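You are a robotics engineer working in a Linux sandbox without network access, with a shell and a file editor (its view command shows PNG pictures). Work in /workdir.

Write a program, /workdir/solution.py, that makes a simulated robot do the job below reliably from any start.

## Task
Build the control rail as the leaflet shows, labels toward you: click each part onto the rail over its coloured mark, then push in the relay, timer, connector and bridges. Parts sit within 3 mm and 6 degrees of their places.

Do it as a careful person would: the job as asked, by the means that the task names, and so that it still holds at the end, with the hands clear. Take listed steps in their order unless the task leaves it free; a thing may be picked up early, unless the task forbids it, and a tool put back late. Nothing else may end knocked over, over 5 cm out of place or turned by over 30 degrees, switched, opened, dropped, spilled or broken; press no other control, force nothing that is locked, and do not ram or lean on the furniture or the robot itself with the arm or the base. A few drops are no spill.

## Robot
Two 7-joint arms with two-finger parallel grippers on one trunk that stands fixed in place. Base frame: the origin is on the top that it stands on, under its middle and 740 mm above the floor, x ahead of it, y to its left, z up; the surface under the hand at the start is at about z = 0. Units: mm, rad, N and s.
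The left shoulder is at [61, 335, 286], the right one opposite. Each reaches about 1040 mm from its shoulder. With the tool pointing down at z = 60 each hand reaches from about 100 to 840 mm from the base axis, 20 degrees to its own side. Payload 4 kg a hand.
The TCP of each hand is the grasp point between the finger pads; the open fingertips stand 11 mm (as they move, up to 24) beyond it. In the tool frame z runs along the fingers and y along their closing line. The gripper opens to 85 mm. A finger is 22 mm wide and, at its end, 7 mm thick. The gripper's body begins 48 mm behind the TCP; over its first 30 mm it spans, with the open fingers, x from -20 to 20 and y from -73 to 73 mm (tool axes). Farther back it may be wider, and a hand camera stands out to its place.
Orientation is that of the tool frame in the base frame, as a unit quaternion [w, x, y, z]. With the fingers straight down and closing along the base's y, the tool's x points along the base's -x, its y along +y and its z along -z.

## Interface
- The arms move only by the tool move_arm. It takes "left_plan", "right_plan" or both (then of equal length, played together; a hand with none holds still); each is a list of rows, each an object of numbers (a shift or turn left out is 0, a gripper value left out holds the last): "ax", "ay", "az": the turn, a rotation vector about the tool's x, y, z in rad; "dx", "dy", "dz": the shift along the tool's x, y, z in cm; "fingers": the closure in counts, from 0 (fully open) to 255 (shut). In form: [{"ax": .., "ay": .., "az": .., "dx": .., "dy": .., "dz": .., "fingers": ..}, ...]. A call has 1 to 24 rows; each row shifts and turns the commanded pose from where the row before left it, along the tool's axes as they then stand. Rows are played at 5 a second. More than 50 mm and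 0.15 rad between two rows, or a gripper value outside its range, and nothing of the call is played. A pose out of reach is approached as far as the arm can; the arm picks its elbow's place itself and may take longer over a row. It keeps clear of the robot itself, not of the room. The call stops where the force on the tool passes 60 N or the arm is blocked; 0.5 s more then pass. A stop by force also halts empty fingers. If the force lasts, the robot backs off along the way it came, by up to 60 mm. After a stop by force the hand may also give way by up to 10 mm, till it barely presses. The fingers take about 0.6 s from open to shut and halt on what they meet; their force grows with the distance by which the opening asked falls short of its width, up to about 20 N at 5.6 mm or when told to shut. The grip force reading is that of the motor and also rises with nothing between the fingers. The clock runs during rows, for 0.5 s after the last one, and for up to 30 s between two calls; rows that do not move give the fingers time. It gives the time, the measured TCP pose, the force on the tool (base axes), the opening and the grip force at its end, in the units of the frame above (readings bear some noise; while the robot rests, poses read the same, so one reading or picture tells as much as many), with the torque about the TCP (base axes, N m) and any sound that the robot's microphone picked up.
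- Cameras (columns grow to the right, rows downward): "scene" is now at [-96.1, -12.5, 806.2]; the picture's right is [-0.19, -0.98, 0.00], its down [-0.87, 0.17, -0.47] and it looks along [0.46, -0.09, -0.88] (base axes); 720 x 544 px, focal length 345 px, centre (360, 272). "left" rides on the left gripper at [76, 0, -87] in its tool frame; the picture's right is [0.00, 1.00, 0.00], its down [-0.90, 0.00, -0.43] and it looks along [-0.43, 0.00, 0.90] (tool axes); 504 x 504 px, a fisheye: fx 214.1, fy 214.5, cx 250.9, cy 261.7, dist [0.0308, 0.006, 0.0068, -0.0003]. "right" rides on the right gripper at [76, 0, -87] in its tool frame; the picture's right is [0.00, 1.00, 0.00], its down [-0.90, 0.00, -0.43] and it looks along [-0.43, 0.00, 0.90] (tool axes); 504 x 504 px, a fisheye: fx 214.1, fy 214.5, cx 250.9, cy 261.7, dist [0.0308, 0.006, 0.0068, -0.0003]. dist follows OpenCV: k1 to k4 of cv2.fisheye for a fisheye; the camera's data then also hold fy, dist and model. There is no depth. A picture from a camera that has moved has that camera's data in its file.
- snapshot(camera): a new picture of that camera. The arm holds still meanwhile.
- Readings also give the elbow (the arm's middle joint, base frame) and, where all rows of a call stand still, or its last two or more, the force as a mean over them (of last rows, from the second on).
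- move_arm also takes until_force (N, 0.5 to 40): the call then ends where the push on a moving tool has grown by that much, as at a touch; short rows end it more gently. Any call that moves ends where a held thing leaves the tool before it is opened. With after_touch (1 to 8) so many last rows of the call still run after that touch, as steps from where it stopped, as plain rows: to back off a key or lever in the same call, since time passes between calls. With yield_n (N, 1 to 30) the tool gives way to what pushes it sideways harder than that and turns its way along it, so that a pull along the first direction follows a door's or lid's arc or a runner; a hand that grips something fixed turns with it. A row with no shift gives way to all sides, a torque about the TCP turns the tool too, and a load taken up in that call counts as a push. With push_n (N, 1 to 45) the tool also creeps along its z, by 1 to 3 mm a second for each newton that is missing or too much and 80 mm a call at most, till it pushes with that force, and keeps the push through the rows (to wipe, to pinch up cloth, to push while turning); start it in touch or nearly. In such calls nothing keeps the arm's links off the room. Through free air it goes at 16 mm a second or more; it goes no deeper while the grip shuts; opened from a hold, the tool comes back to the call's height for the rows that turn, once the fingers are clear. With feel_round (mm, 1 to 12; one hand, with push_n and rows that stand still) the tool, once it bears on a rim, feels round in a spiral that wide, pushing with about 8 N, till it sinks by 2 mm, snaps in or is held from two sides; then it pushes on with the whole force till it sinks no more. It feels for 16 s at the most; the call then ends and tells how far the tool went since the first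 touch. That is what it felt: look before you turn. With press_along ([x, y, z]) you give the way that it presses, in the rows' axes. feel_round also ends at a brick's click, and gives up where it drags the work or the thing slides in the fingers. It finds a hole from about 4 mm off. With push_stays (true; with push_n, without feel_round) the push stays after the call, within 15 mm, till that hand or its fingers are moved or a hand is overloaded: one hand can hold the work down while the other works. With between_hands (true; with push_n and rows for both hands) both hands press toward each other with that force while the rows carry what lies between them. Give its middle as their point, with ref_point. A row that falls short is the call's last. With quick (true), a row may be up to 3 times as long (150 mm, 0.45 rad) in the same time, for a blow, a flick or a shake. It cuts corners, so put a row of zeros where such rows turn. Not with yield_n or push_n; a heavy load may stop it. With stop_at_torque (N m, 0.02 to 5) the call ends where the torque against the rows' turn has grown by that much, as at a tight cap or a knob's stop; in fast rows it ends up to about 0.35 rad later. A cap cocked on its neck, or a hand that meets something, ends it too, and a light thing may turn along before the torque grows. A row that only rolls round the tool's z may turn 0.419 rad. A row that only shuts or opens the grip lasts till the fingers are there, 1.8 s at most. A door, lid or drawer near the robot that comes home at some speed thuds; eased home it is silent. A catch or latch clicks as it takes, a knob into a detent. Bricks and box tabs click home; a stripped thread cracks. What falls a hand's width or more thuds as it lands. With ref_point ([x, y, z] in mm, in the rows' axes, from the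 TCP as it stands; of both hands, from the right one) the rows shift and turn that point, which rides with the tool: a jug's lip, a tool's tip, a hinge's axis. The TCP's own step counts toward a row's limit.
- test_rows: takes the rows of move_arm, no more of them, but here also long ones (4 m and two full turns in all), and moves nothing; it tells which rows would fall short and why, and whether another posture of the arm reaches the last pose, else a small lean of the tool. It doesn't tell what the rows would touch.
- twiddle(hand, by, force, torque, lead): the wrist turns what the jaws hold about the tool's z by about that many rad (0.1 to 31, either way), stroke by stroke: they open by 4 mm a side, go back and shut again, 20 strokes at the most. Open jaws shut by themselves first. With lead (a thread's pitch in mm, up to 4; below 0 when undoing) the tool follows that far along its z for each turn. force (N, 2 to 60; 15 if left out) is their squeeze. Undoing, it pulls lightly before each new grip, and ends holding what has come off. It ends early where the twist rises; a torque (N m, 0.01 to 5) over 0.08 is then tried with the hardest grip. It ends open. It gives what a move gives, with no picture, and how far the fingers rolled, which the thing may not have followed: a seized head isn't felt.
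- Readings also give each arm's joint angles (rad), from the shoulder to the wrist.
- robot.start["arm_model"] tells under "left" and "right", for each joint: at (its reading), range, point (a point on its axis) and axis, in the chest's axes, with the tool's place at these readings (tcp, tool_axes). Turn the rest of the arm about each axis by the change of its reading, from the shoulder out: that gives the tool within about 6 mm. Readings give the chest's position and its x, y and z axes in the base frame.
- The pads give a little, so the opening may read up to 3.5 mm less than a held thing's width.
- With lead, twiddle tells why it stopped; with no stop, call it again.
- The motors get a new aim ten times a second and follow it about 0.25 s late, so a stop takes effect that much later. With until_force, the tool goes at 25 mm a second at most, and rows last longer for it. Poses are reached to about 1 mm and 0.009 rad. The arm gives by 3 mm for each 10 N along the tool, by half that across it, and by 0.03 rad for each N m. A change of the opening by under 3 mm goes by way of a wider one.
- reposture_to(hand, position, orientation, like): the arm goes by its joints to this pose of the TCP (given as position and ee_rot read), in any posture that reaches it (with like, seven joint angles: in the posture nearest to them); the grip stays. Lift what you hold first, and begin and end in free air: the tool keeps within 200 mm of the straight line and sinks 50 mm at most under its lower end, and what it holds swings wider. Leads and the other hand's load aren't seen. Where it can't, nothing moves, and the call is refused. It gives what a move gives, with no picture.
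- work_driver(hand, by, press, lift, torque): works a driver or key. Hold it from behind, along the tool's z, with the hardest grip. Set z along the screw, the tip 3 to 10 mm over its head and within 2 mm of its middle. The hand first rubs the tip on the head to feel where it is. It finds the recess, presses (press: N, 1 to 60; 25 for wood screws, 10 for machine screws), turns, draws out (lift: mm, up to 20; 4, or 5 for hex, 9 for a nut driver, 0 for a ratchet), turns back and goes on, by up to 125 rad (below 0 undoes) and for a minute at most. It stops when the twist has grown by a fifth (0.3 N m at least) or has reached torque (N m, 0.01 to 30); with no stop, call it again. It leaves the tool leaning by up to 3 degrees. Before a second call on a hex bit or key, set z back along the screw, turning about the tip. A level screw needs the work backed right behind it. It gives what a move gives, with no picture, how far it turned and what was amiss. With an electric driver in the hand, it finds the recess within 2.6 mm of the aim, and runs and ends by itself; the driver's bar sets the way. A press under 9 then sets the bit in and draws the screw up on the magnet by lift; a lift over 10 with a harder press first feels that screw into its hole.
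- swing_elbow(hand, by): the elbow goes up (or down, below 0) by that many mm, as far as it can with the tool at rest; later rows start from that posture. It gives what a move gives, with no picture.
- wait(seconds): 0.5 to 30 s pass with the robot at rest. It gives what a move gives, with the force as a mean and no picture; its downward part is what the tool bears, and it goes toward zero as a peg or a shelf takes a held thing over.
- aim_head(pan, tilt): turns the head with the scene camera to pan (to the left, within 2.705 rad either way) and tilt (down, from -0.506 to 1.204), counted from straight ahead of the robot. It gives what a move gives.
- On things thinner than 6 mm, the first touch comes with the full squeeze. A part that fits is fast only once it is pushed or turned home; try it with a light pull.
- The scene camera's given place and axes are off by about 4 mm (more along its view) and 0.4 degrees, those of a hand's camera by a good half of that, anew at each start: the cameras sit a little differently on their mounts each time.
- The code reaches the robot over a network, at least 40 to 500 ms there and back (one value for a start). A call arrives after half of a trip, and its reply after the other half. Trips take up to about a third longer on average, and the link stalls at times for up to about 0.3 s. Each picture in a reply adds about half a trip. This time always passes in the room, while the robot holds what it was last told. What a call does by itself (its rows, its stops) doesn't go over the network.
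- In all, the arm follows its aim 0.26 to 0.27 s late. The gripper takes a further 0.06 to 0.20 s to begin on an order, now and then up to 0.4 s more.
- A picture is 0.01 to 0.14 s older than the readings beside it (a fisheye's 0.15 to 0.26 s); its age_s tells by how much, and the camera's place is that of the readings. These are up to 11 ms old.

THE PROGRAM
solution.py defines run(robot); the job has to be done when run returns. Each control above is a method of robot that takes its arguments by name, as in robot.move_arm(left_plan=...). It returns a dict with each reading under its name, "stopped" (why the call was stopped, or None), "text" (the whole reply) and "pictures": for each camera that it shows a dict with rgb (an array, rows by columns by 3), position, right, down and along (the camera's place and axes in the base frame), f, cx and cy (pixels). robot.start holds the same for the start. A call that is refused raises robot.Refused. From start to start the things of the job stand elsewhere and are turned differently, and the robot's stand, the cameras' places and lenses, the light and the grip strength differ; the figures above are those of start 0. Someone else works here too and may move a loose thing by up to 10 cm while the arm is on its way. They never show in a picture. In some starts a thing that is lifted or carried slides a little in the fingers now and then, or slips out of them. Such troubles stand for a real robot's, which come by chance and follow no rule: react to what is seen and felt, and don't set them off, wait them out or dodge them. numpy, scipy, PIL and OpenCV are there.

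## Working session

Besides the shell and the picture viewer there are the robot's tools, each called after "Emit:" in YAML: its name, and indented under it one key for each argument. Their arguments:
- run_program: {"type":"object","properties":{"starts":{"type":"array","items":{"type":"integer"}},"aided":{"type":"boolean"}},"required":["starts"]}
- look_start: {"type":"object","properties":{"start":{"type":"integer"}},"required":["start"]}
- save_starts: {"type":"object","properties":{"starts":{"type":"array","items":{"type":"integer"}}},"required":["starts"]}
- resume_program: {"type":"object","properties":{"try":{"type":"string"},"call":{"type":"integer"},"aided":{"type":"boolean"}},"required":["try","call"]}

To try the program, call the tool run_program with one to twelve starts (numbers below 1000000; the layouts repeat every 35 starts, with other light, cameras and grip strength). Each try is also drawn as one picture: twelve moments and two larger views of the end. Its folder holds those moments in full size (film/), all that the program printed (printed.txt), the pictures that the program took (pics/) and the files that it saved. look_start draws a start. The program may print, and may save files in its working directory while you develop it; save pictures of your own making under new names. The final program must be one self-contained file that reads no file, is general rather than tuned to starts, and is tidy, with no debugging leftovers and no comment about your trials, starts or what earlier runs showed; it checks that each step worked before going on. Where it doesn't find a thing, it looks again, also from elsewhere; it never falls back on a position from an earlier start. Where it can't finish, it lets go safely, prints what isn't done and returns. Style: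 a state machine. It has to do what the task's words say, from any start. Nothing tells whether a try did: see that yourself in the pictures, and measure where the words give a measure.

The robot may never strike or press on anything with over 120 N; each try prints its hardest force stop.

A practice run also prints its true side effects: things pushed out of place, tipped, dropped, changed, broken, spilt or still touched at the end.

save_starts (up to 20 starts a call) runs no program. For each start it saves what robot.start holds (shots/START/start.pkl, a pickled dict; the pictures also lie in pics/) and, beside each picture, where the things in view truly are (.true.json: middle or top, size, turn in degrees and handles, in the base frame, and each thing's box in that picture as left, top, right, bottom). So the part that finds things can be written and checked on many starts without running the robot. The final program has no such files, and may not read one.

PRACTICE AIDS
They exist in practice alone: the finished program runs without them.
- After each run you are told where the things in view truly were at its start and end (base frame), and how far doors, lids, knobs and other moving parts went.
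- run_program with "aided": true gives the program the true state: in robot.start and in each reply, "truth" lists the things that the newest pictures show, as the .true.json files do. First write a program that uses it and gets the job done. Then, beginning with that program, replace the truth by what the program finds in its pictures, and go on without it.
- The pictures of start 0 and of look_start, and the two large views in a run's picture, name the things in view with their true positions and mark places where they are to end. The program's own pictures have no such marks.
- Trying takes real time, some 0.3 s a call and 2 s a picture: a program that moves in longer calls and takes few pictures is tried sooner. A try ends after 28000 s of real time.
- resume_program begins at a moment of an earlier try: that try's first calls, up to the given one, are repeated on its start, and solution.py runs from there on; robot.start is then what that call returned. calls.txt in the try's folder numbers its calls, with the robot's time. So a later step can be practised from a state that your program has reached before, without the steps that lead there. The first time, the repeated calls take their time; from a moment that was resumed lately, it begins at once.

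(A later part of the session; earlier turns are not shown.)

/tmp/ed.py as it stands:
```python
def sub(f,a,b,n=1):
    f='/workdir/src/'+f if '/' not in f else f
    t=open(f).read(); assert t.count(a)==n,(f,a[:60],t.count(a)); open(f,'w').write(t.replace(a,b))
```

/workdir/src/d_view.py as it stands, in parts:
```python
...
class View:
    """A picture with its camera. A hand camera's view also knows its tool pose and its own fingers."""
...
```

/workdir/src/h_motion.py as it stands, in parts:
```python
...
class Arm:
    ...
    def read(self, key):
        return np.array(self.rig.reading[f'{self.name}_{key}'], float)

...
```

```bash
cd /workdir && grep -n "view.arm\|\.arm = arm" src/*.py; sed -n 195,220p src/h_motion.py; cat dev/mk.sh; wc -l src/*.py; ls runs | tail -5
```

```text
src/h_motion.py:210:        view.arm = arm

    def call(self, control, **arguments):
        try:
            self.reading = getattr(self.robot, control)(**arguments)
        except self.robot.Refused as refusal:
            raise Refusal(f'{control} was refused: {refusal}')
        heard = ' '.join(line for line in self.reading['text'].splitlines() if line.startswith('heard'))
        self.snaps += heard.count('snap') + heard.count('click')
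        self.pops += heard.count('pop')
        return self.reading

    def look(self, arm):
        picture = self.robot.snapshot(camera=arm.name)['pictures'][arm.name]
        bodies = MAST + [a.column for a in self.arms] + [self.other(arm).body()]
        view = View(picture, arm.mount, arm.tool, arm.gap, bodies)
        view.arm = arm
        return view

    def best_posture(self, arm, T, hand, margin=10.):
        """A good posture for the pose T that is clear of the fixtures, and its cost; or None."""
        q, cost = arm.postures(T)
        fixtures = self.fixtures(arm)
        if not len(q) or gap_to(placed(T, hand.centres), hand.radii, fixtures + [arm.column], margin) < margin:
            return None
        change = abs(q - arm.joints)
        cost = cost + .12 * change.max(1) + .6 * change[:, 2:6].max(1) * bool(arm.load)
#!/bin/bash
# mk.sh [dev|final] [resume file]
cd /workdir
if [ "$1" = final ]; then cat src/[a-y]_*.py > solution.py; else cat src/[a-y]_*.py dev/shim.py $EXTRA > solution.py; fi
if [ -n "$2" ]; then sed -i "s#^RESUME=None#RESUME='$2'#" solution.py; fi
python -c "import ast;ast.parse(open('/workdir/solution.py').read())" && python -m pyflakes solution.py 2>/dev/null
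   223 src/a_geometry.py
   133 src/b_parts.py
    51 src/c_gripper.py
   131 src/d_view.py
   156 src/e_search.py
   121 src/f_room.py
   287 src/g_bench.py
   374 src/h_motion.py
   295 src/i_plan.py
   102 src/j_look.py
   420 src/k_job.py
  2293 total
021_start63
021_start64
021_start67
021_start68
021_start69
```

```bash
cd /workdir && python - <<'E'
exec(open('/tmp/ed.py').read())
sub('src/h_motion.py','''        view = View(picture, arm.mount, arm.tool, arm.gap, bodies)
        view.arm = arm
        return view
''','''        return View(picture, arm.mount, arm.tool, arm.gap, bodies)
''')
E
grep -n "\.arm\b" dev/shim.py dev/dv.py | head -20; cat dev/shim.py; cp -r src bak_src_2340
```

```text
dev/shim.py:28:        arms={a.name:dict(mount=a.mount,load=a.load and dump(a.load),seen=a.seen and dump(a.seen),width=a.width,tool=a.tool,joints=a.joints,gap=a.gap) for a in j.rig.arms},arm=j.arm and j.arm.name,lost_at=j.lost_at,snaps=j.rig.snaps-j.rig.pops)
dev/shim.py:45:        if d['arm']==a.name: j.arm=a
dev/shim.py:58:    n=s.rig.snaps; r=_press(s,T); log('   PRESS',s.arm.load.kind.name,s.arm.name,r,'snap',s.rig.snaps-n,'pops',s.rig.pops,(s.bench.board.pose[:3,:3].T@(s.arm.tool-T)[:3,3]).round(1)); return r
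dev/shim.py:77:            p=j.pick; log('   PICK',p.part.middle.round(),'up %.0f'%lean_of(p.part.pose[:3,2]),p.arm.name,p.purpose,'tip',placed(p.grip.tool,(0,0,tip_reach(p.grip.width))).round(1),'w',p.grip.width,p.grip.opening,'lean %.0f'%lean_of(-p.reach.tool[:3,2]),'cost %.1f'%p.cost,'seen %.2f %.0f'%(p.part.support,p.part.score))
dev/dv.py:84:    rig.snaps=99; j=Job(rb); j.rig=rig; j.bench=b; j.planner=Planner(rig,b); j.lookout=Lookout(rig,b); j.arm=[a for a in rig.arms if a.name==d['arm']][0] if d['arm'] else None; return j


# ---- dev shim
import pickle, os, time, traceback
np.set_printoptions(precision=2,suppress=True,linewidth=200)
LOG=open('log.txt','w',buffering=1); ST=dict(n=0,v=0,state='',job=None,truth=None)
def note(r):
    return ' | '.join(l for l in r['text'].split('\n') if not l.startswith(('time','left_','right_','chest','head','left joints','right joints')))
def log(*a): print(*a,file=LOG)
class Rb:
    def __init__(s,r): s.r=r; s.start=r.start; s.Refused=r.Refused
    def __getattr__(s,k):
        def f(**kw):
            try: r=getattr(s.r,k)(**kw)
            except s.Refused as e: log('   REFUSED',k,kw.get('hand'),np.round(kw.get('position',0)),e,np.array(kw.get('like',0)),'from',ST['job'].rig.reading.get(kw.get('hand','left')+'_joint angles')); raise
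            ST['n']+=1
            if r.get('truth'): ST['truth']=r['truth']
            if k!='snapshot':
                h=kw.get('hand') or ('left' if 'left_plan' in kw else 'right'); rows=kw.get(h+'_plan')
                d='' if not rows else '%dx[%s]'%(len(rows),' '.join('%.1f'%(10*sum(x.get(c,0) for x in rows)) for c in('dx','dy','dz')))+(' f%d'%rows[0]['fingers'] if 'fingers' in rows[0] else '')
                log('   %d %.0fs'%(ST['n'],r['time']),k[:4],h[0],d,{a:b for a,b in kw.items() if a not in('hand','position','like','orientation',h+'_plan')} or '',np.array(r[h+'_position']),'F',np.array(r[h+'_force']),'g',r[h+'_finger_gap'],r[h+'_grip_force'],note(r)[:160])
            return r
        return f
def dump(t): return dict(kind=t.kind.name,pose=t.pose,score=t.score,support=t.support,step=t.step)
def state_of(j):
    b=j.bench
    return dict(table=b.table,leaflet=b.leaflet,board=b.board.pose,trays=[(TRAYS.index(t.shape),t.pose) for t in b.trays],loose=[dump(p) for p in b.loose],fitted=[dump(p) for p in b.fitted],leads=[dump(p) for p in b.leads],
        arms={a.name:dict(mount=a.mount,load=a.load and dump(a.load),seen=a.seen and dump(a.seen),width=a.width,tool=a.tool,joints=a.joints,gap=a.gap) for a in j.rig.arms},arm=j.arm and j.arm.name,lost_at=j.lost_at,snaps=j.rig.snaps-j.rig.pops)
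_look=Rig.look
def look(s,arm):
    v=_look(s,arm); j=ST['job']; ST['v']+=1
    log('   view',ST['v'],arm.name)
    pickle.dump(dict(jpg=cv2.imencode('.png',v.rgb)[1],given=v.given,pose=v.pose,focal=v.focal,centre=v.centre,lens=v.lens,tool=v.tool,gap=v.gap,arm=arm.name,other=v.bodies[-1].centres,other_r=v.bodies[-1].radii,truth=ST['truth'],state=ST['state'],job=state_of(j),call=ST['n']),open('v%03d.pkl'%ST['v'],'wb'))
    return v
Rig.look=look
def load_state(j,d):
    K={k.name:k for k in KINDS}
    def mk(x):
        p=Part(K[x['kind']],x['pose']); p.score,p.support,p.step=x['score'],x['support'],x['step']; return p
    b=j.bench=Bench(d['table'],Thing(BOARD,d['board']),[Thing(TRAYS[k],T) for k,T in d['trays']],d['leaflet'])
    b.loose,b.fitted,b.leads=[[mk(x) for x in d[k]] for k in('loose','fitted','leads')]
    j.rig.room=b.tall; j.lookout,j.planner=Lookout(j.rig,b),Planner(j.rig,b); j.lost_at=d['lost_at']; j.rig.snaps=d.get('snaps',sum(p.kind not in BRIDGES for p in b.fitted))
    for a in j.rig.arms:
        x=d['arms'][a.name]; a.mount=x['mount']; a.load=x['load'] and mk(x['load']); a.width=x['width']; a.seen=x['seen'] and mk(x['seen'])
        if d['arm']==a.name: j.arm=a
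def true_near(kind,P):
    c=[t for t in ST['truth'] or [] if t['name'].split()[-1]==kind.name.split()[-1] and 'centre' in t]
    return min(c,key=lambda t:length(np.array(t['centre'])-P),default=None)
_fl=Lookout.find_load
def fl(s,arm,view):
    r=_fl(s,arm,view); ac=unit(np.cross((0,1,0),arm.load.middle-CAMERA)); t=true_near(r.kind,arm.held.middle)
    log('   HELD',r.kind.name,ST['state'],'v',ST['v'],'across %.1f rot %.1f slip %.1f/%.1f sup %.2f'%((r.middle-arm.load.middle)@ac,np.degrees(offset(arm.load.pose,r.pose)[1][1]),slip(r,arm.load),slip(r,arm.seen) if arm.seen else -1,r.support),
        t and 'true %s tilt %s'%((local(arm.tool,t['centre'])-arm.load.middle).round(1),t.get('tilt')))
    return r
Lookout.find_load=fl
_press=Job.press
def press(s,T):
    n=s.rig.snaps; r=_press(s,T); log('   PRESS',s.arm.load.kind.name,s.arm.name,r,'snap',s.rig.snaps-n,'pops',s.rig.pops,(s.bench.board.pose[:3,:3].T@(s.arm.tool-T)[:3,3]).round(1)); return r
Job.press=press
_verify=Job.verify
def verify(s):
    p=s.bench.fitted[-1]; a=local(s.bench.board.pose,p.pose[:3,3]); r=_verify(s); b=local(s.bench.board.pose,p.pose[:3,3]); m=MARKS[p.step] if p.step<13 else a[0]; t=true_near(p.kind,p.middle)
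    log('   FIT',p.kind.name,'tool %.1f seen %.1f'%(a[0]-m,b[0]-m),t and 'true %s'%(local(p.pose,t['centre'])-p.shape.middle).round(1)); return r
verify.__name__='verify'; Job.verify=verify
RESUME=None
def run(robot):
    t0=time.process_time(); rb=Rb(robot)
    if RESUME:
        d=pickle.load(open(RESUME,'rb')); rb.start=dict(robot.start); rb.start.setdefault('arm_model',d['arm_model'])
    j=ST['job']=Job(rb); state=j.find_room
    if RESUME:
        load_state(j,d); j.lookout.field=d['field']; state=getattr(j,d['next']); ST['n']=d['call']
    while state:
        ST['state']=state.__name__
        log(state.__name__, KIT[j.step].name if j.bench and j.step<19 else '','cpu %.0f'%(time.process_time()-t0))
        if state.__name__=='grasp':
            p=j.pick; log('   PICK',p.part.middle.round(),'up %.0f'%lean_of(p.part.pose[:3,2]),p.arm.name,p.purpose,'tip',placed(p.grip.tool,(0,0,tip_reach(p.grip.width))).round(1),'w',p.grip.width,p.grip.opening,'lean %.0f'%lean_of(-p.reach.tool[:3,2]),'cost %.1f'%p.cost,'seen %.2f %.0f'%(p.part.support,p.part.score))
        if state.__name__ in('plan','carry','hand_over','set_down','search'):
            try: pickle.dump(dict(state_of(j),next=state.__name__,call=ST['n'],arm_model=rb.start['arm_model'],field=None),open('s%04d.pkl'%ST['n'],'wb'))
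            except Exception as e: log('nosave',e)
        try: state=state()
        except Setback as e: ST['sb']=ST.get('sb',0)+1; ST['sb']<9 and print('%s %d: %s'%(ST['state'],ST['n'],str(e)[:48])); log('SETBACK',e); state=j.recover
        except Exception:
            tb=traceback.format_exc(); print('BUG',ST['n'],tb[-600:]); log('BUG',tb); state=j.recover; ST['bugs']=ST.get('bugs',0)+1
            if ST['bugs']>4: break
        if RESUME and j.lookout.field is None and not any(a.load for a in j.rig.arms) and j.rig.arms[0].gap>80: j.lookout.field=_look(j.rig,j.rig.arms[0])
    print('sim %.0f s, cpu %.0f s, calls %d, views %d'%(j.rig.reading['time'],time.process_time()-t0,ST['n'],ST['v']))
```

```bash
cd /workdir && cat src/a_geometry.py src/b_parts.py src/c_gripper.py
```

```text
"""Builds the control rail: finds the parts, clicks them onto the rail and plugs in the rest.

Lengths are in mm and angles in degrees, but for the joints (rad). A pose is a 4 x 4 matrix.
A part's own frame has its origin under its middle, x along the rail, y to its back and z up.
"""
import contextlib
import itertools
import math
from collections import Counter, namedtuple

import cv2
import numpy as np
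from scipy.sparse.csgraph import dijkstra
from scipy.spatial.transform import Rotation

cv2.setNumThreads(1)
inv = np.linalg.inv
UP = np.array([0., 0., 1.])


# ------------------------------------------------------------------------------------ geometry

def rot(axis, degrees):
    """Rotation matrices about the axis 'x', 'y' or 'z', for one angle or an array of them."""
    angle = np.radians(degrees)
    k = 'xyz'.index(axis)
    i, j = (k + 1) % 3, (k + 2) % 3
    R = np.zeros(np.shape(angle) + (3, 3))
    R[..., k, k] = 1
    R[..., i, i] = R[..., j, j] = np.cos(angle)
    R[..., j, i] = np.sin(angle)
    R[..., i, j] = -np.sin(angle)
    return R


def pose(position=(0, 0, 0), R=np.eye(3)):
    T = np.eye(4)
    T[:3, :3], T[:3, 3] = R, position
    return T


def nudge(step):
    """The pose for a shift and a rotation vector (degrees), given as six numbers."""
    return pose(step[:3], Rotation.from_rotvec(np.radians(step[3:6])).as_matrix())


def offset(A, B):
    """The shift and the rotation vector (rad) that lead from one pose to another, in base axes."""
    return B[:3, 3] - A[:3, 3], Rotation.from_matrix(B[:3, :3] @ A[:3, :3].T).as_rotvec()


def raised(T, height):
    return pose(UP * height) @ T


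def placed(T, points):
    return np.asarray(points, float) @ T[:3, :3].T + T[:3, 3]


def local(T, points):
    return (np.asarray(points, float) - T[:3, 3]) @ T[:3, :3]


def length(v):
    return np.sqrt(np.einsum('...i,...i', v, v))


def unit(v):
    return v / (length(v)[..., None] + 1e-9)


def angle_of(R):
    return math.degrees(math.acos(np.clip((np.trace(R[:3, :3]) - 1) / 2, -1, 1)))


def lean_of(direction):
    """Angle between a unit vector and straight up."""
    return math.degrees(math.acos(np.clip(direction[2], -1, 1)))


def heading(direction):
    return math.degrees(math.atan2(direction[1], direction[0]))


def facing_down(position, yaw, pitch=0):
    """A tool pose; its camera lies opposite to the heading yaw, toward which pitch lifts the fingers."""
    return pose(position, rot('z', yaw) @ rot('y', 180 - pitch))


def grid(xs, ys, z=0.):
    X, Y = np.meshgrid(xs, ys, indexing='ij')
    return np.stack([X, Y, np.full(X.shape, float(z))], -1)


def spaced(a, b, step):
    """Evenly spaced points between a and b, the ends left out."""
    a, b = np.asarray(a, float), np.asarray(b, float)
    n = max(1, round(float(np.linalg.norm(b - a)) / step))
    return a + np.multiply.outer((np.arange(n) + .5) / n, b - a)


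def box(x, y, z0, z1):
    """A box from two heights and its extent in x and y: a width about 0, or a pair of limits."""
    x, y = [(-v / 2, v / 2) if np.isscalar(v) else v for v in (x, y)]
    return (x[0], y[0], z0), (x[1], y[1], z1)


def outline(x, y, z):
    """The four sides of a level rectangle."""
    (x0, y0, _), (x1, y1, _) = box(x, y, z, z)
    corners = [(x0, y0, z), (x1, y0, z), (x1, y1, z), (x0, y1, z)]
    return list(zip(corners, corners[1:] + corners[:1]))


class Shape:
    """A union of boxes with printed lines on it, and sample points on its edges and faces."""

    def __init__(self, boxes, lines=(), step=3.):
        self.lo, self.hi = np.array(boxes, float).transpose(1, 0, 2)
        self.bounds = np.array([self.lo.min(0), self.hi.max(0)])
        self.middle, self.size = self.bounds.mean(0), np.ptp(self.bounds, axis=0)
        self.radius = float(length(self.size)) / 2
        self.corners = np.array([c for lo, hi in boxes for c in itertools.product(*zip(lo, hi))], float)
        self.step = step
        self.hull = Shape([self.bounds], step=0) if len(boxes) > 1 else self
        if step:
            self._sample(lines, step)

    def _sample(self, lines, step):
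        points, tangents, skin, normals = [], [], [], []
        for lo, hi in zip(self.lo, self.hi):
            for k in range(3):
                along, u, v = np.roll(np.eye(3), -k, 0)
                span = hi - lo
                around = .1 * np.array([u + v, u - v, v - u, -u - v])
                for i, j in itertools.product((0, 1), repeat=2):
                    a = lo + span * (i * u + j * v)
                    p = spaced(a, a + span * along, step)
                    p = p[(self.distance(p[:, None] + around) < 0).sum(1) % 2 == 1]
                    points += list(p)
                    tangents += [along] * len(p)
                for i, normal in enumerate((-along, along)):
                    a = lo + span * along * i
                    p = spaced(a, a + span * u, 2 * step)[:, None] + spaced(0 * a, span * v, 2 * step)
                    p = p.reshape(-1, 3)
                    p = p[self.distance(p + .1 * normal) > 0]
                    skin += list(p)
                    normals += [normal] * len(p)
        for a, b in lines:
            p = spaced(a, b, step)
            points += list(p)
            tangents += [unit(np.subtract(b, a, dtype=float))] * len(p)
        self.points, self.tangents = np.array(points), np.array(tangents)
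        self.skin, self.normals = np.array(skin), np.array(normals)

    def distance(self, points):
        """Signed distance of points, given in the shape's frame."""
        p = points[..., None, :]
        d = np.maximum(self.lo - p, p - self.hi)
        return (length(np.maximum(d, 0)) + np.minimum(d.max(-1), 0)).min(-1)

    def hides(self, eye, points, margin):
        """Which lines of sight pass through the boxes, grown by a margin."""
        enter, leave = 0., 1.
        for k in range(3):
            start = points[..., k, None]
            rate = 1 / (eye[..., k, None] - start + 1e-7)
            a, b = (self.lo[:, k] - margin - start) * rate, (self.hi[:, k] + margin - start) * rate
            enter, leave = np.maximum(enter, np.minimum(a, b)), np.minimum(leave, np.maximum(a, b))
        return (enter < leave).any(-1)


class Thing:
    """A shape at a pose."""

    def __init__(self, shape, T=np.eye(4)):
        self.shape, self.pose = shape, T

    @property
    def middle(self):
        return placed(self.pose, self.shape.middle)

    @property
    def corners(self):
        return placed(self.pose, self.shape.corners)

    def distance(self, points):
        return self.shape.distance(local(self.pose, points))

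    def hides(self, eye, points, margin=.5):
        """Which points it hides from the eye."""
        hidden = np.zeros(len(points), bool)
        near = sight_distance(self.middle[None], eye, points)[:, 0] < self.shape.radius + margin
        if near.any():
            hidden[near] = self.shape.hides(local(self.pose, eye), local(self.pose, points[near]), margin)
        return hidden


class Balls:
    """A body made of spheres."""

    def __init__(self, centres, radii):
        self.centres = np.asarray(centres, float)
        self.radii = np.broadcast_to(np.asarray(radii, float), self.centres.shape[:-1])

    def distance(self, points):
        squares = (points ** 2).sum(-1)[..., None] - 2 * points @ self.centres.T + (self.centres ** 2).sum(1)
        return (np.sqrt(np.maximum(squares, 0)) - self.radii).min(-1)

    def bottom(self, T):
        """The height of its lowest point when it is put at a pose."""
        return float((placed(T, self.centres)[:, 2] - self.radii).min())

    def hides(self, eye, points, margin=4.):
        return (sight_distance(self.centres, eye, points) < self.radii + margin).any(1)


def sight_distance(centres, eye, points):
    """How near each line from a point to the eye comes to each centre."""
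    rays, to = points - eye, centres - eye
    dots, squares = rays @ to.T, (rays ** 2).sum(1)[:, None] + 1e-9
    t = np.clip(dots / squares, 0, 1)
    return np.sqrt(np.maximum((to ** 2).sum(1) - 2 * t * dots + t * t * squares, 0))


# ------------------------------------------------------------------------------- the kit's parts

BOARD_TOP, RAIL_TOP, FOOT = 11.7, 19.4, 5.7
SEAT = RAIL_TOP - FOOT
TRAY_TOP, TRAY_FLOOR = 16., 4.
COLOURS = ['plain', 'dark', 'red', 'orange', 'yellow', 'green', 'teal', 'blue']


def footed(width, span, top):
    """A body on the two feet that reach round the rail."""
    return [box(width, span, FOOT, top), box(width, (18.6, span / 2), 0, FOOT), box(width, (-span / 2, -18.6), 0, FOOT)]


def pocketed(width, span, floor, top, x, y):
    """A footed body with a pocket, x wide, between the limits y."""
    return footed(width, span, floor) + [
        box(width, (-span / 2, y[0]), floor, top), box(width, (y[1], span / 2), floor, top),
        box((-width / 2, -x / 2), y, floor, top), box((x / 2, width / 2), y, floor, top)]


def circles(xs, ys, z, radius=3.2):
    """The borders of screw heads or other round marks."""
    ring = [(radius * math.cos(a), radius * math.sin(a)) for a in np.arange(7) * np.pi / 3]
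    return [((x + a[0], y + a[1], z), (x + b[0], y + b[1], z)) for x in xs for y in ys for a, b in zip(ring, ring[1:])]


class Kind:
    """A kind of part. holds are the boxes that may be gripped; to fit it, the first one is gripped along y.

    paint lists boxes within which it has another colour; lines are the borders of its prints."""

    def __init__(self, name, colour, boxes, holds, paint=(), lines=(), step=3., two_way=True):
        self.name, self.colour, self.two_way = name, colour, two_way
        self.shape = Shape(boxes, lines, step)
        self.holds = [np.array(h, float) for h in holds]
        self.paint = np.full(len(self.shape.skin), COLOURS.index(colour))
        for other, region in paint:
            self.paint[Shape([region], step=0).distance(self.shape.skin) < 0] = COLOURS.index(other)
        self.twins = [np.eye(4), pose(R=rot('z', 180))][:1 + two_way]


def socket(name, colour):
    return Kind(name, colour, pocketed(21.8, 55.8, 20, 27.8, 16.8, (-14.9, 14.9)), [box(22, 56, 2, 28)],
                [('plain', box(16, y, 27, 29)) for y in ((-25, -19), (19, 25))], circles((-5, 5), (-22, 22), 27.8))


def terminal(name, colour, paint=(), lines=outline(4.6, 4.6, 45.8)):
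    labels = [('plain', box(10, y, 30, 32)) for y in ((-25, -18.5), (18.5, 25))]
    return Kind(name, colour, footed(11.9, 51.8, 31) + [box(11.9, 36, 31, 45.8)],
                [box(12, 36, 31, 46), box(12, 52, 2, 31)], labels + list(paint),
                lines + circles([0], (-11.5, 11.5), 45.8))


def plug(name, colour, x, y, z, marks, lines):
    return Kind(name, colour, [box(x - .7, y - .7, .1, z - .4)], [box(x, y, 0, z)],
                [('dark', box(mx, my, z - 1, z)) for mx, my in marks], lines, step=2.)


def bridge(name, colour):
    pins = [box((x - 1.7, x + 1.7), 2.4, 1.5, 11.3) for x in (-6.2, 6.2)]
    return Kind(name, colour, [box(22.3, 8.4, 11.3, 26.7)] + pins, [box(23, 9, 11, 27), box(17, 8, 0, 27)],
                [('plain', box(30, 30, 0, 11.2))], step=2.)


SUPPLY = Kind('power supply', 'plain', pocketed(39.6, 55.9, 47, 55.9, 24.8, (-21.5, -10.6)), [box(40, 56, 6, 56)],
              [('blue', box(34, (-4, 24), 55, 57))], outline(34, (-4, 24), 55.9), step=4., two_way=False)
TOGGLE = box(13.4, (-13.9, -7.5), 55.8, 62.3)
BREAKER = Kind('breaker', 'plain', footed(17.8, 55.9, 39.6) + [box(17.8, 35.8, 39.6, 55.8), TOGGLE],
               [box(18, 36, 40, 56), box(18, 56, 2, 40)], [('dark', box(14, (-14, -7), 56, 63))],
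               circles([0], (-23, 23), 39.6), two_way=False)
BLACK_SOCKET, TEAL_SOCKET = socket('black socket', 'dark'), socket('teal socket', 'teal')
GREY, BLUE = terminal('grey terminal', 'plain'), terminal('blue terminal', 'blue')
GREEN = terminal('green terminal', 'green', [('yellow', box(13, 13, 15, 47))], outline(11.9, 13, 45.8)[::2])
END_STOP = Kind('end stop', 'dark', footed(9.7, 45.8, 21.2) + [box(9.7, 29.6, 21.2, 37.5)],
                [box(10, 30, 21, 38), box(10, 46, 2, 21)], lines=circles([0], [0], 37.5))
RELAY = plug('relay', 'orange', 16, 29, 36, [(7, 12)], outline(7, 12, 35.6))
TIMER = plug('timer', 'yellow', 16, 29, 36, [(6, 9)], circles([0], [0], 36.2, 5))
CONNECTOR = plug('connector', 'green', 24, 10, 26, [], circles((-7.5, 0, 7.5), [0], 25.6, 1.8))
RED_BRIDGE, BLUE_BRIDGE = bridge('red bridge', 'red'), bridge('blue bridge', 'blue')
SOCKETS, BLOCKS, BRIDGES = (BLACK_SOCKET, TEAL_SOCKET), (RELAY, TIMER, CONNECTOR), (RED_BRIDGE, BLUE_BRIDGE)

# The leaflet's steps: the rail's parts from the left, then each plug with its hosts and its seat in them.
ON_RAIL = [SUPPLY, BREAKER, BLACK_SOCKET, TEAL_SOCKET] + 4 * [GREY] + 2 * [BLUE] + 2 * [GREEN] + [END_STOP]
PLUGS = [(RELAY, (2,), (0, 0, 20)), (TIMER, (3,), (0, 0, 20)), (CONNECTOR, (0,), (0, -16.05, 47)),
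         (RED_BRIDGE, (4, 5), (0, 0, 35)), (RED_BRIDGE, (6, 7), (0, 0, 35)), (BLUE_BRIDGE, (8, 9), (0, 0, 35))]
KIT = ON_RAIL + [kind for kind, _, _ in PLUGS]
KINDS = list(dict.fromkeys(KIT))
VIVID = [kind for kind in KINDS if kind.paint.max() > 1]
WIDTHS = np.array([np.ptp(kind.holds[0][:, 0]) for kind in ON_RAIL])
MARKS = np.cumsum(WIDTHS + .4) - (WIDTHS + .4) / 2 - (WIDTHS + .4).sum() / 2


def board_shape():
    """The board with its rail, its own end stop and its marks, about the middle of the marks."""
    lines = []
    borders = [-106.1, 106.1] + [MARKS[i] - WIDTHS[i] / 2 - .2 for i in (2, 3, 4, 8, 10, 12)]
    for s in (-1, 1):
        lines += [((u - w / 2 + 2, s * 39.45, BOARD_TOP), (u + w / 2 - 2, s * 39.45, BOARD_TOP))
                  for u, w in zip(MARKS, WIDTHS)]
        lines += [((u, s * y, BOARD_TOP), (u, s * (y + 4), BOARD_TOP)) for u in borders for y in (22, 26, 30, 34)]
    rail = [box((-131.9, 126.9), y, RAIL_TOP - 1, RAIL_TOP) for y in ((12.5, 17.55), (-17.55, -12.5))]
    stop = [box((-116.8, -107.1), 45.6, RAIL_TOP, 34.8), box((-116.8, -107.1), 29.6, 34.8, 51)]
    return Shape([box((-152.4, 146.7), 119.55, 0, BOARD_TOP)] + rail + stop, lines, 6.)


def tray_shape(pockets):
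    """A tray with pockets, each given by its middle and its size."""
    holes = sorted((x - w / 2, x + w / 2, y - d / 2, y + d / 2) for x, y, w, d in pockets)
    levels = sorted({-105, 105} | {y for hole in holes for y in hole[2:]})
    boxes = [box(200, 210, 0, TRAY_FLOOR)]
    for band in zip(levels, levels[1:]):
        walls = [-100] + [x for hole in holes if hole[2] < np.mean(band) < hole[3] for x in hole[:2]] + [100]
        boxes += [box(span, band, TRAY_FLOOR, TRAY_TOP) for span in zip(walls[::2], walls[1::2])]
    return Shape(boxes, step=6.)


BOARD = board_shape()
POCKETS = [[(x, y, 13, 53) for x in (-72, -36, 0, 36) for y in (67.3, -18.5)] + [(72, 67.3, 11, 47)]
           + [(x, -85.5, 17, 5) for x in (-60, 0, 60)],
           [(x, 44.5, w, 57) for x, w in ((-70, 41), (-12, 23), (30, 23), (69.5, 19))]
           + [(-60, -50, 17, 30), (0, -50, 17, 30), (60, -50, 25, 11)]]
TRAYS = [tray_shape(pockets) for pockets in POCKETS]


class Part(Thing):
    """A part of the kit. score is the evidence for it in the pictures, support the share of its edges that was seen."""

    def __init__(self, kind, T):
        super().__init__(kind.shape, T)
        self.kind, self.score, self.support = kind, 0., 0.
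        self.step = None    # the leaflet's step in which it was fitted


# ------------------------------------------------------------------------------------- gripper

PAD_WIDTH = 22.
CAMERA = np.array([76., 0., -87.])


def tip_reach(gap):
    """How far the fingertips stand beyond the TCP at an opening."""
    return math.sqrt(57.3 ** 2 - (gap / 2 - 5.3) ** 2) - 32.7


def closure(gap):
    return int(np.clip((85.2 - gap) / .334, 0, 255))


def finger_links(gap):
    """One finger's links as (spheres' centres, radius), in the tool frame."""
    y, tip = gap / 2, tip_reach(gap)
    knuckle, root = np.array([y + 7.5, tip - 44.5]), np.array([13.2, -77.5])
    elbow = np.array([y + 25.5, tip - 51])
    swing = math.atan2(*(knuckle - root)[::-1]) - .87
    crank = np.array([30.6, -83.5]) + 31.7 * np.array([math.cos(swing - .12), math.sin(swing - .12)])

    def link(a, b, xs, n):
        return np.array([(x, *p) for x in xs for p in np.linspace(a, b, n)])

    pad = [(x, y + dy, tip - dz) for dy in (0, 7.5) for dz in (0, 4, 9, 15, 22, 30, 38)
           for x in np.linspace(-11, 11, 7 if dz == 0 else 3)]
    return [(np.array(pad), 0.), (link((y + 9.5, tip - 10), (y + 9.5, tip - 28), (-3.5, 3.5), 4), 4.),
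            (link((y + 10, tip - 32), elbow, (-6.5, 6.5), 4), 7.), (link(knuckle, root, (-12, 0, 12), 7), 7.5),
            (link(elbow, crank, (-7, 7), 5), 8.)]


PALM = [(np.array([(x, y, -86.) for x in (-18, 18) for y in (-24, 0, 24)]), 20.),
        (np.array([(x, y, -68.) for x in (-31, 31) for y in (-17, 0, 17)]), 7.), (np.array([(0, 0, -118.)]), 42.)]
BEHIND_LENS = [(np.array([(78, 0, -103.), (56, 0, -122.)]), 24.),
               (np.array([(58, y, -158.) for y in (-26, 0, 26)]), 23.),
               (np.array([(0, 0, -160.), (0, 0, -200.)]), 46.)]


def hand_pieces(gap):
    links = finger_links(gap)
    return links + [(p * (1, -1, 1), r) for p, r in links] + PALM


def hand_balls(gap, load=None):
    """The gripper with its camera and with the part that it holds, in the tool frame."""
    pieces = hand_pieces(gap) + BEHIND_LENS + ([(load.corners, 0.)] if load else [])
    return Balls(np.concatenate([p for p, _ in pieces]), np.concatenate([[r] * len(p) for p, r in pieces]))
```

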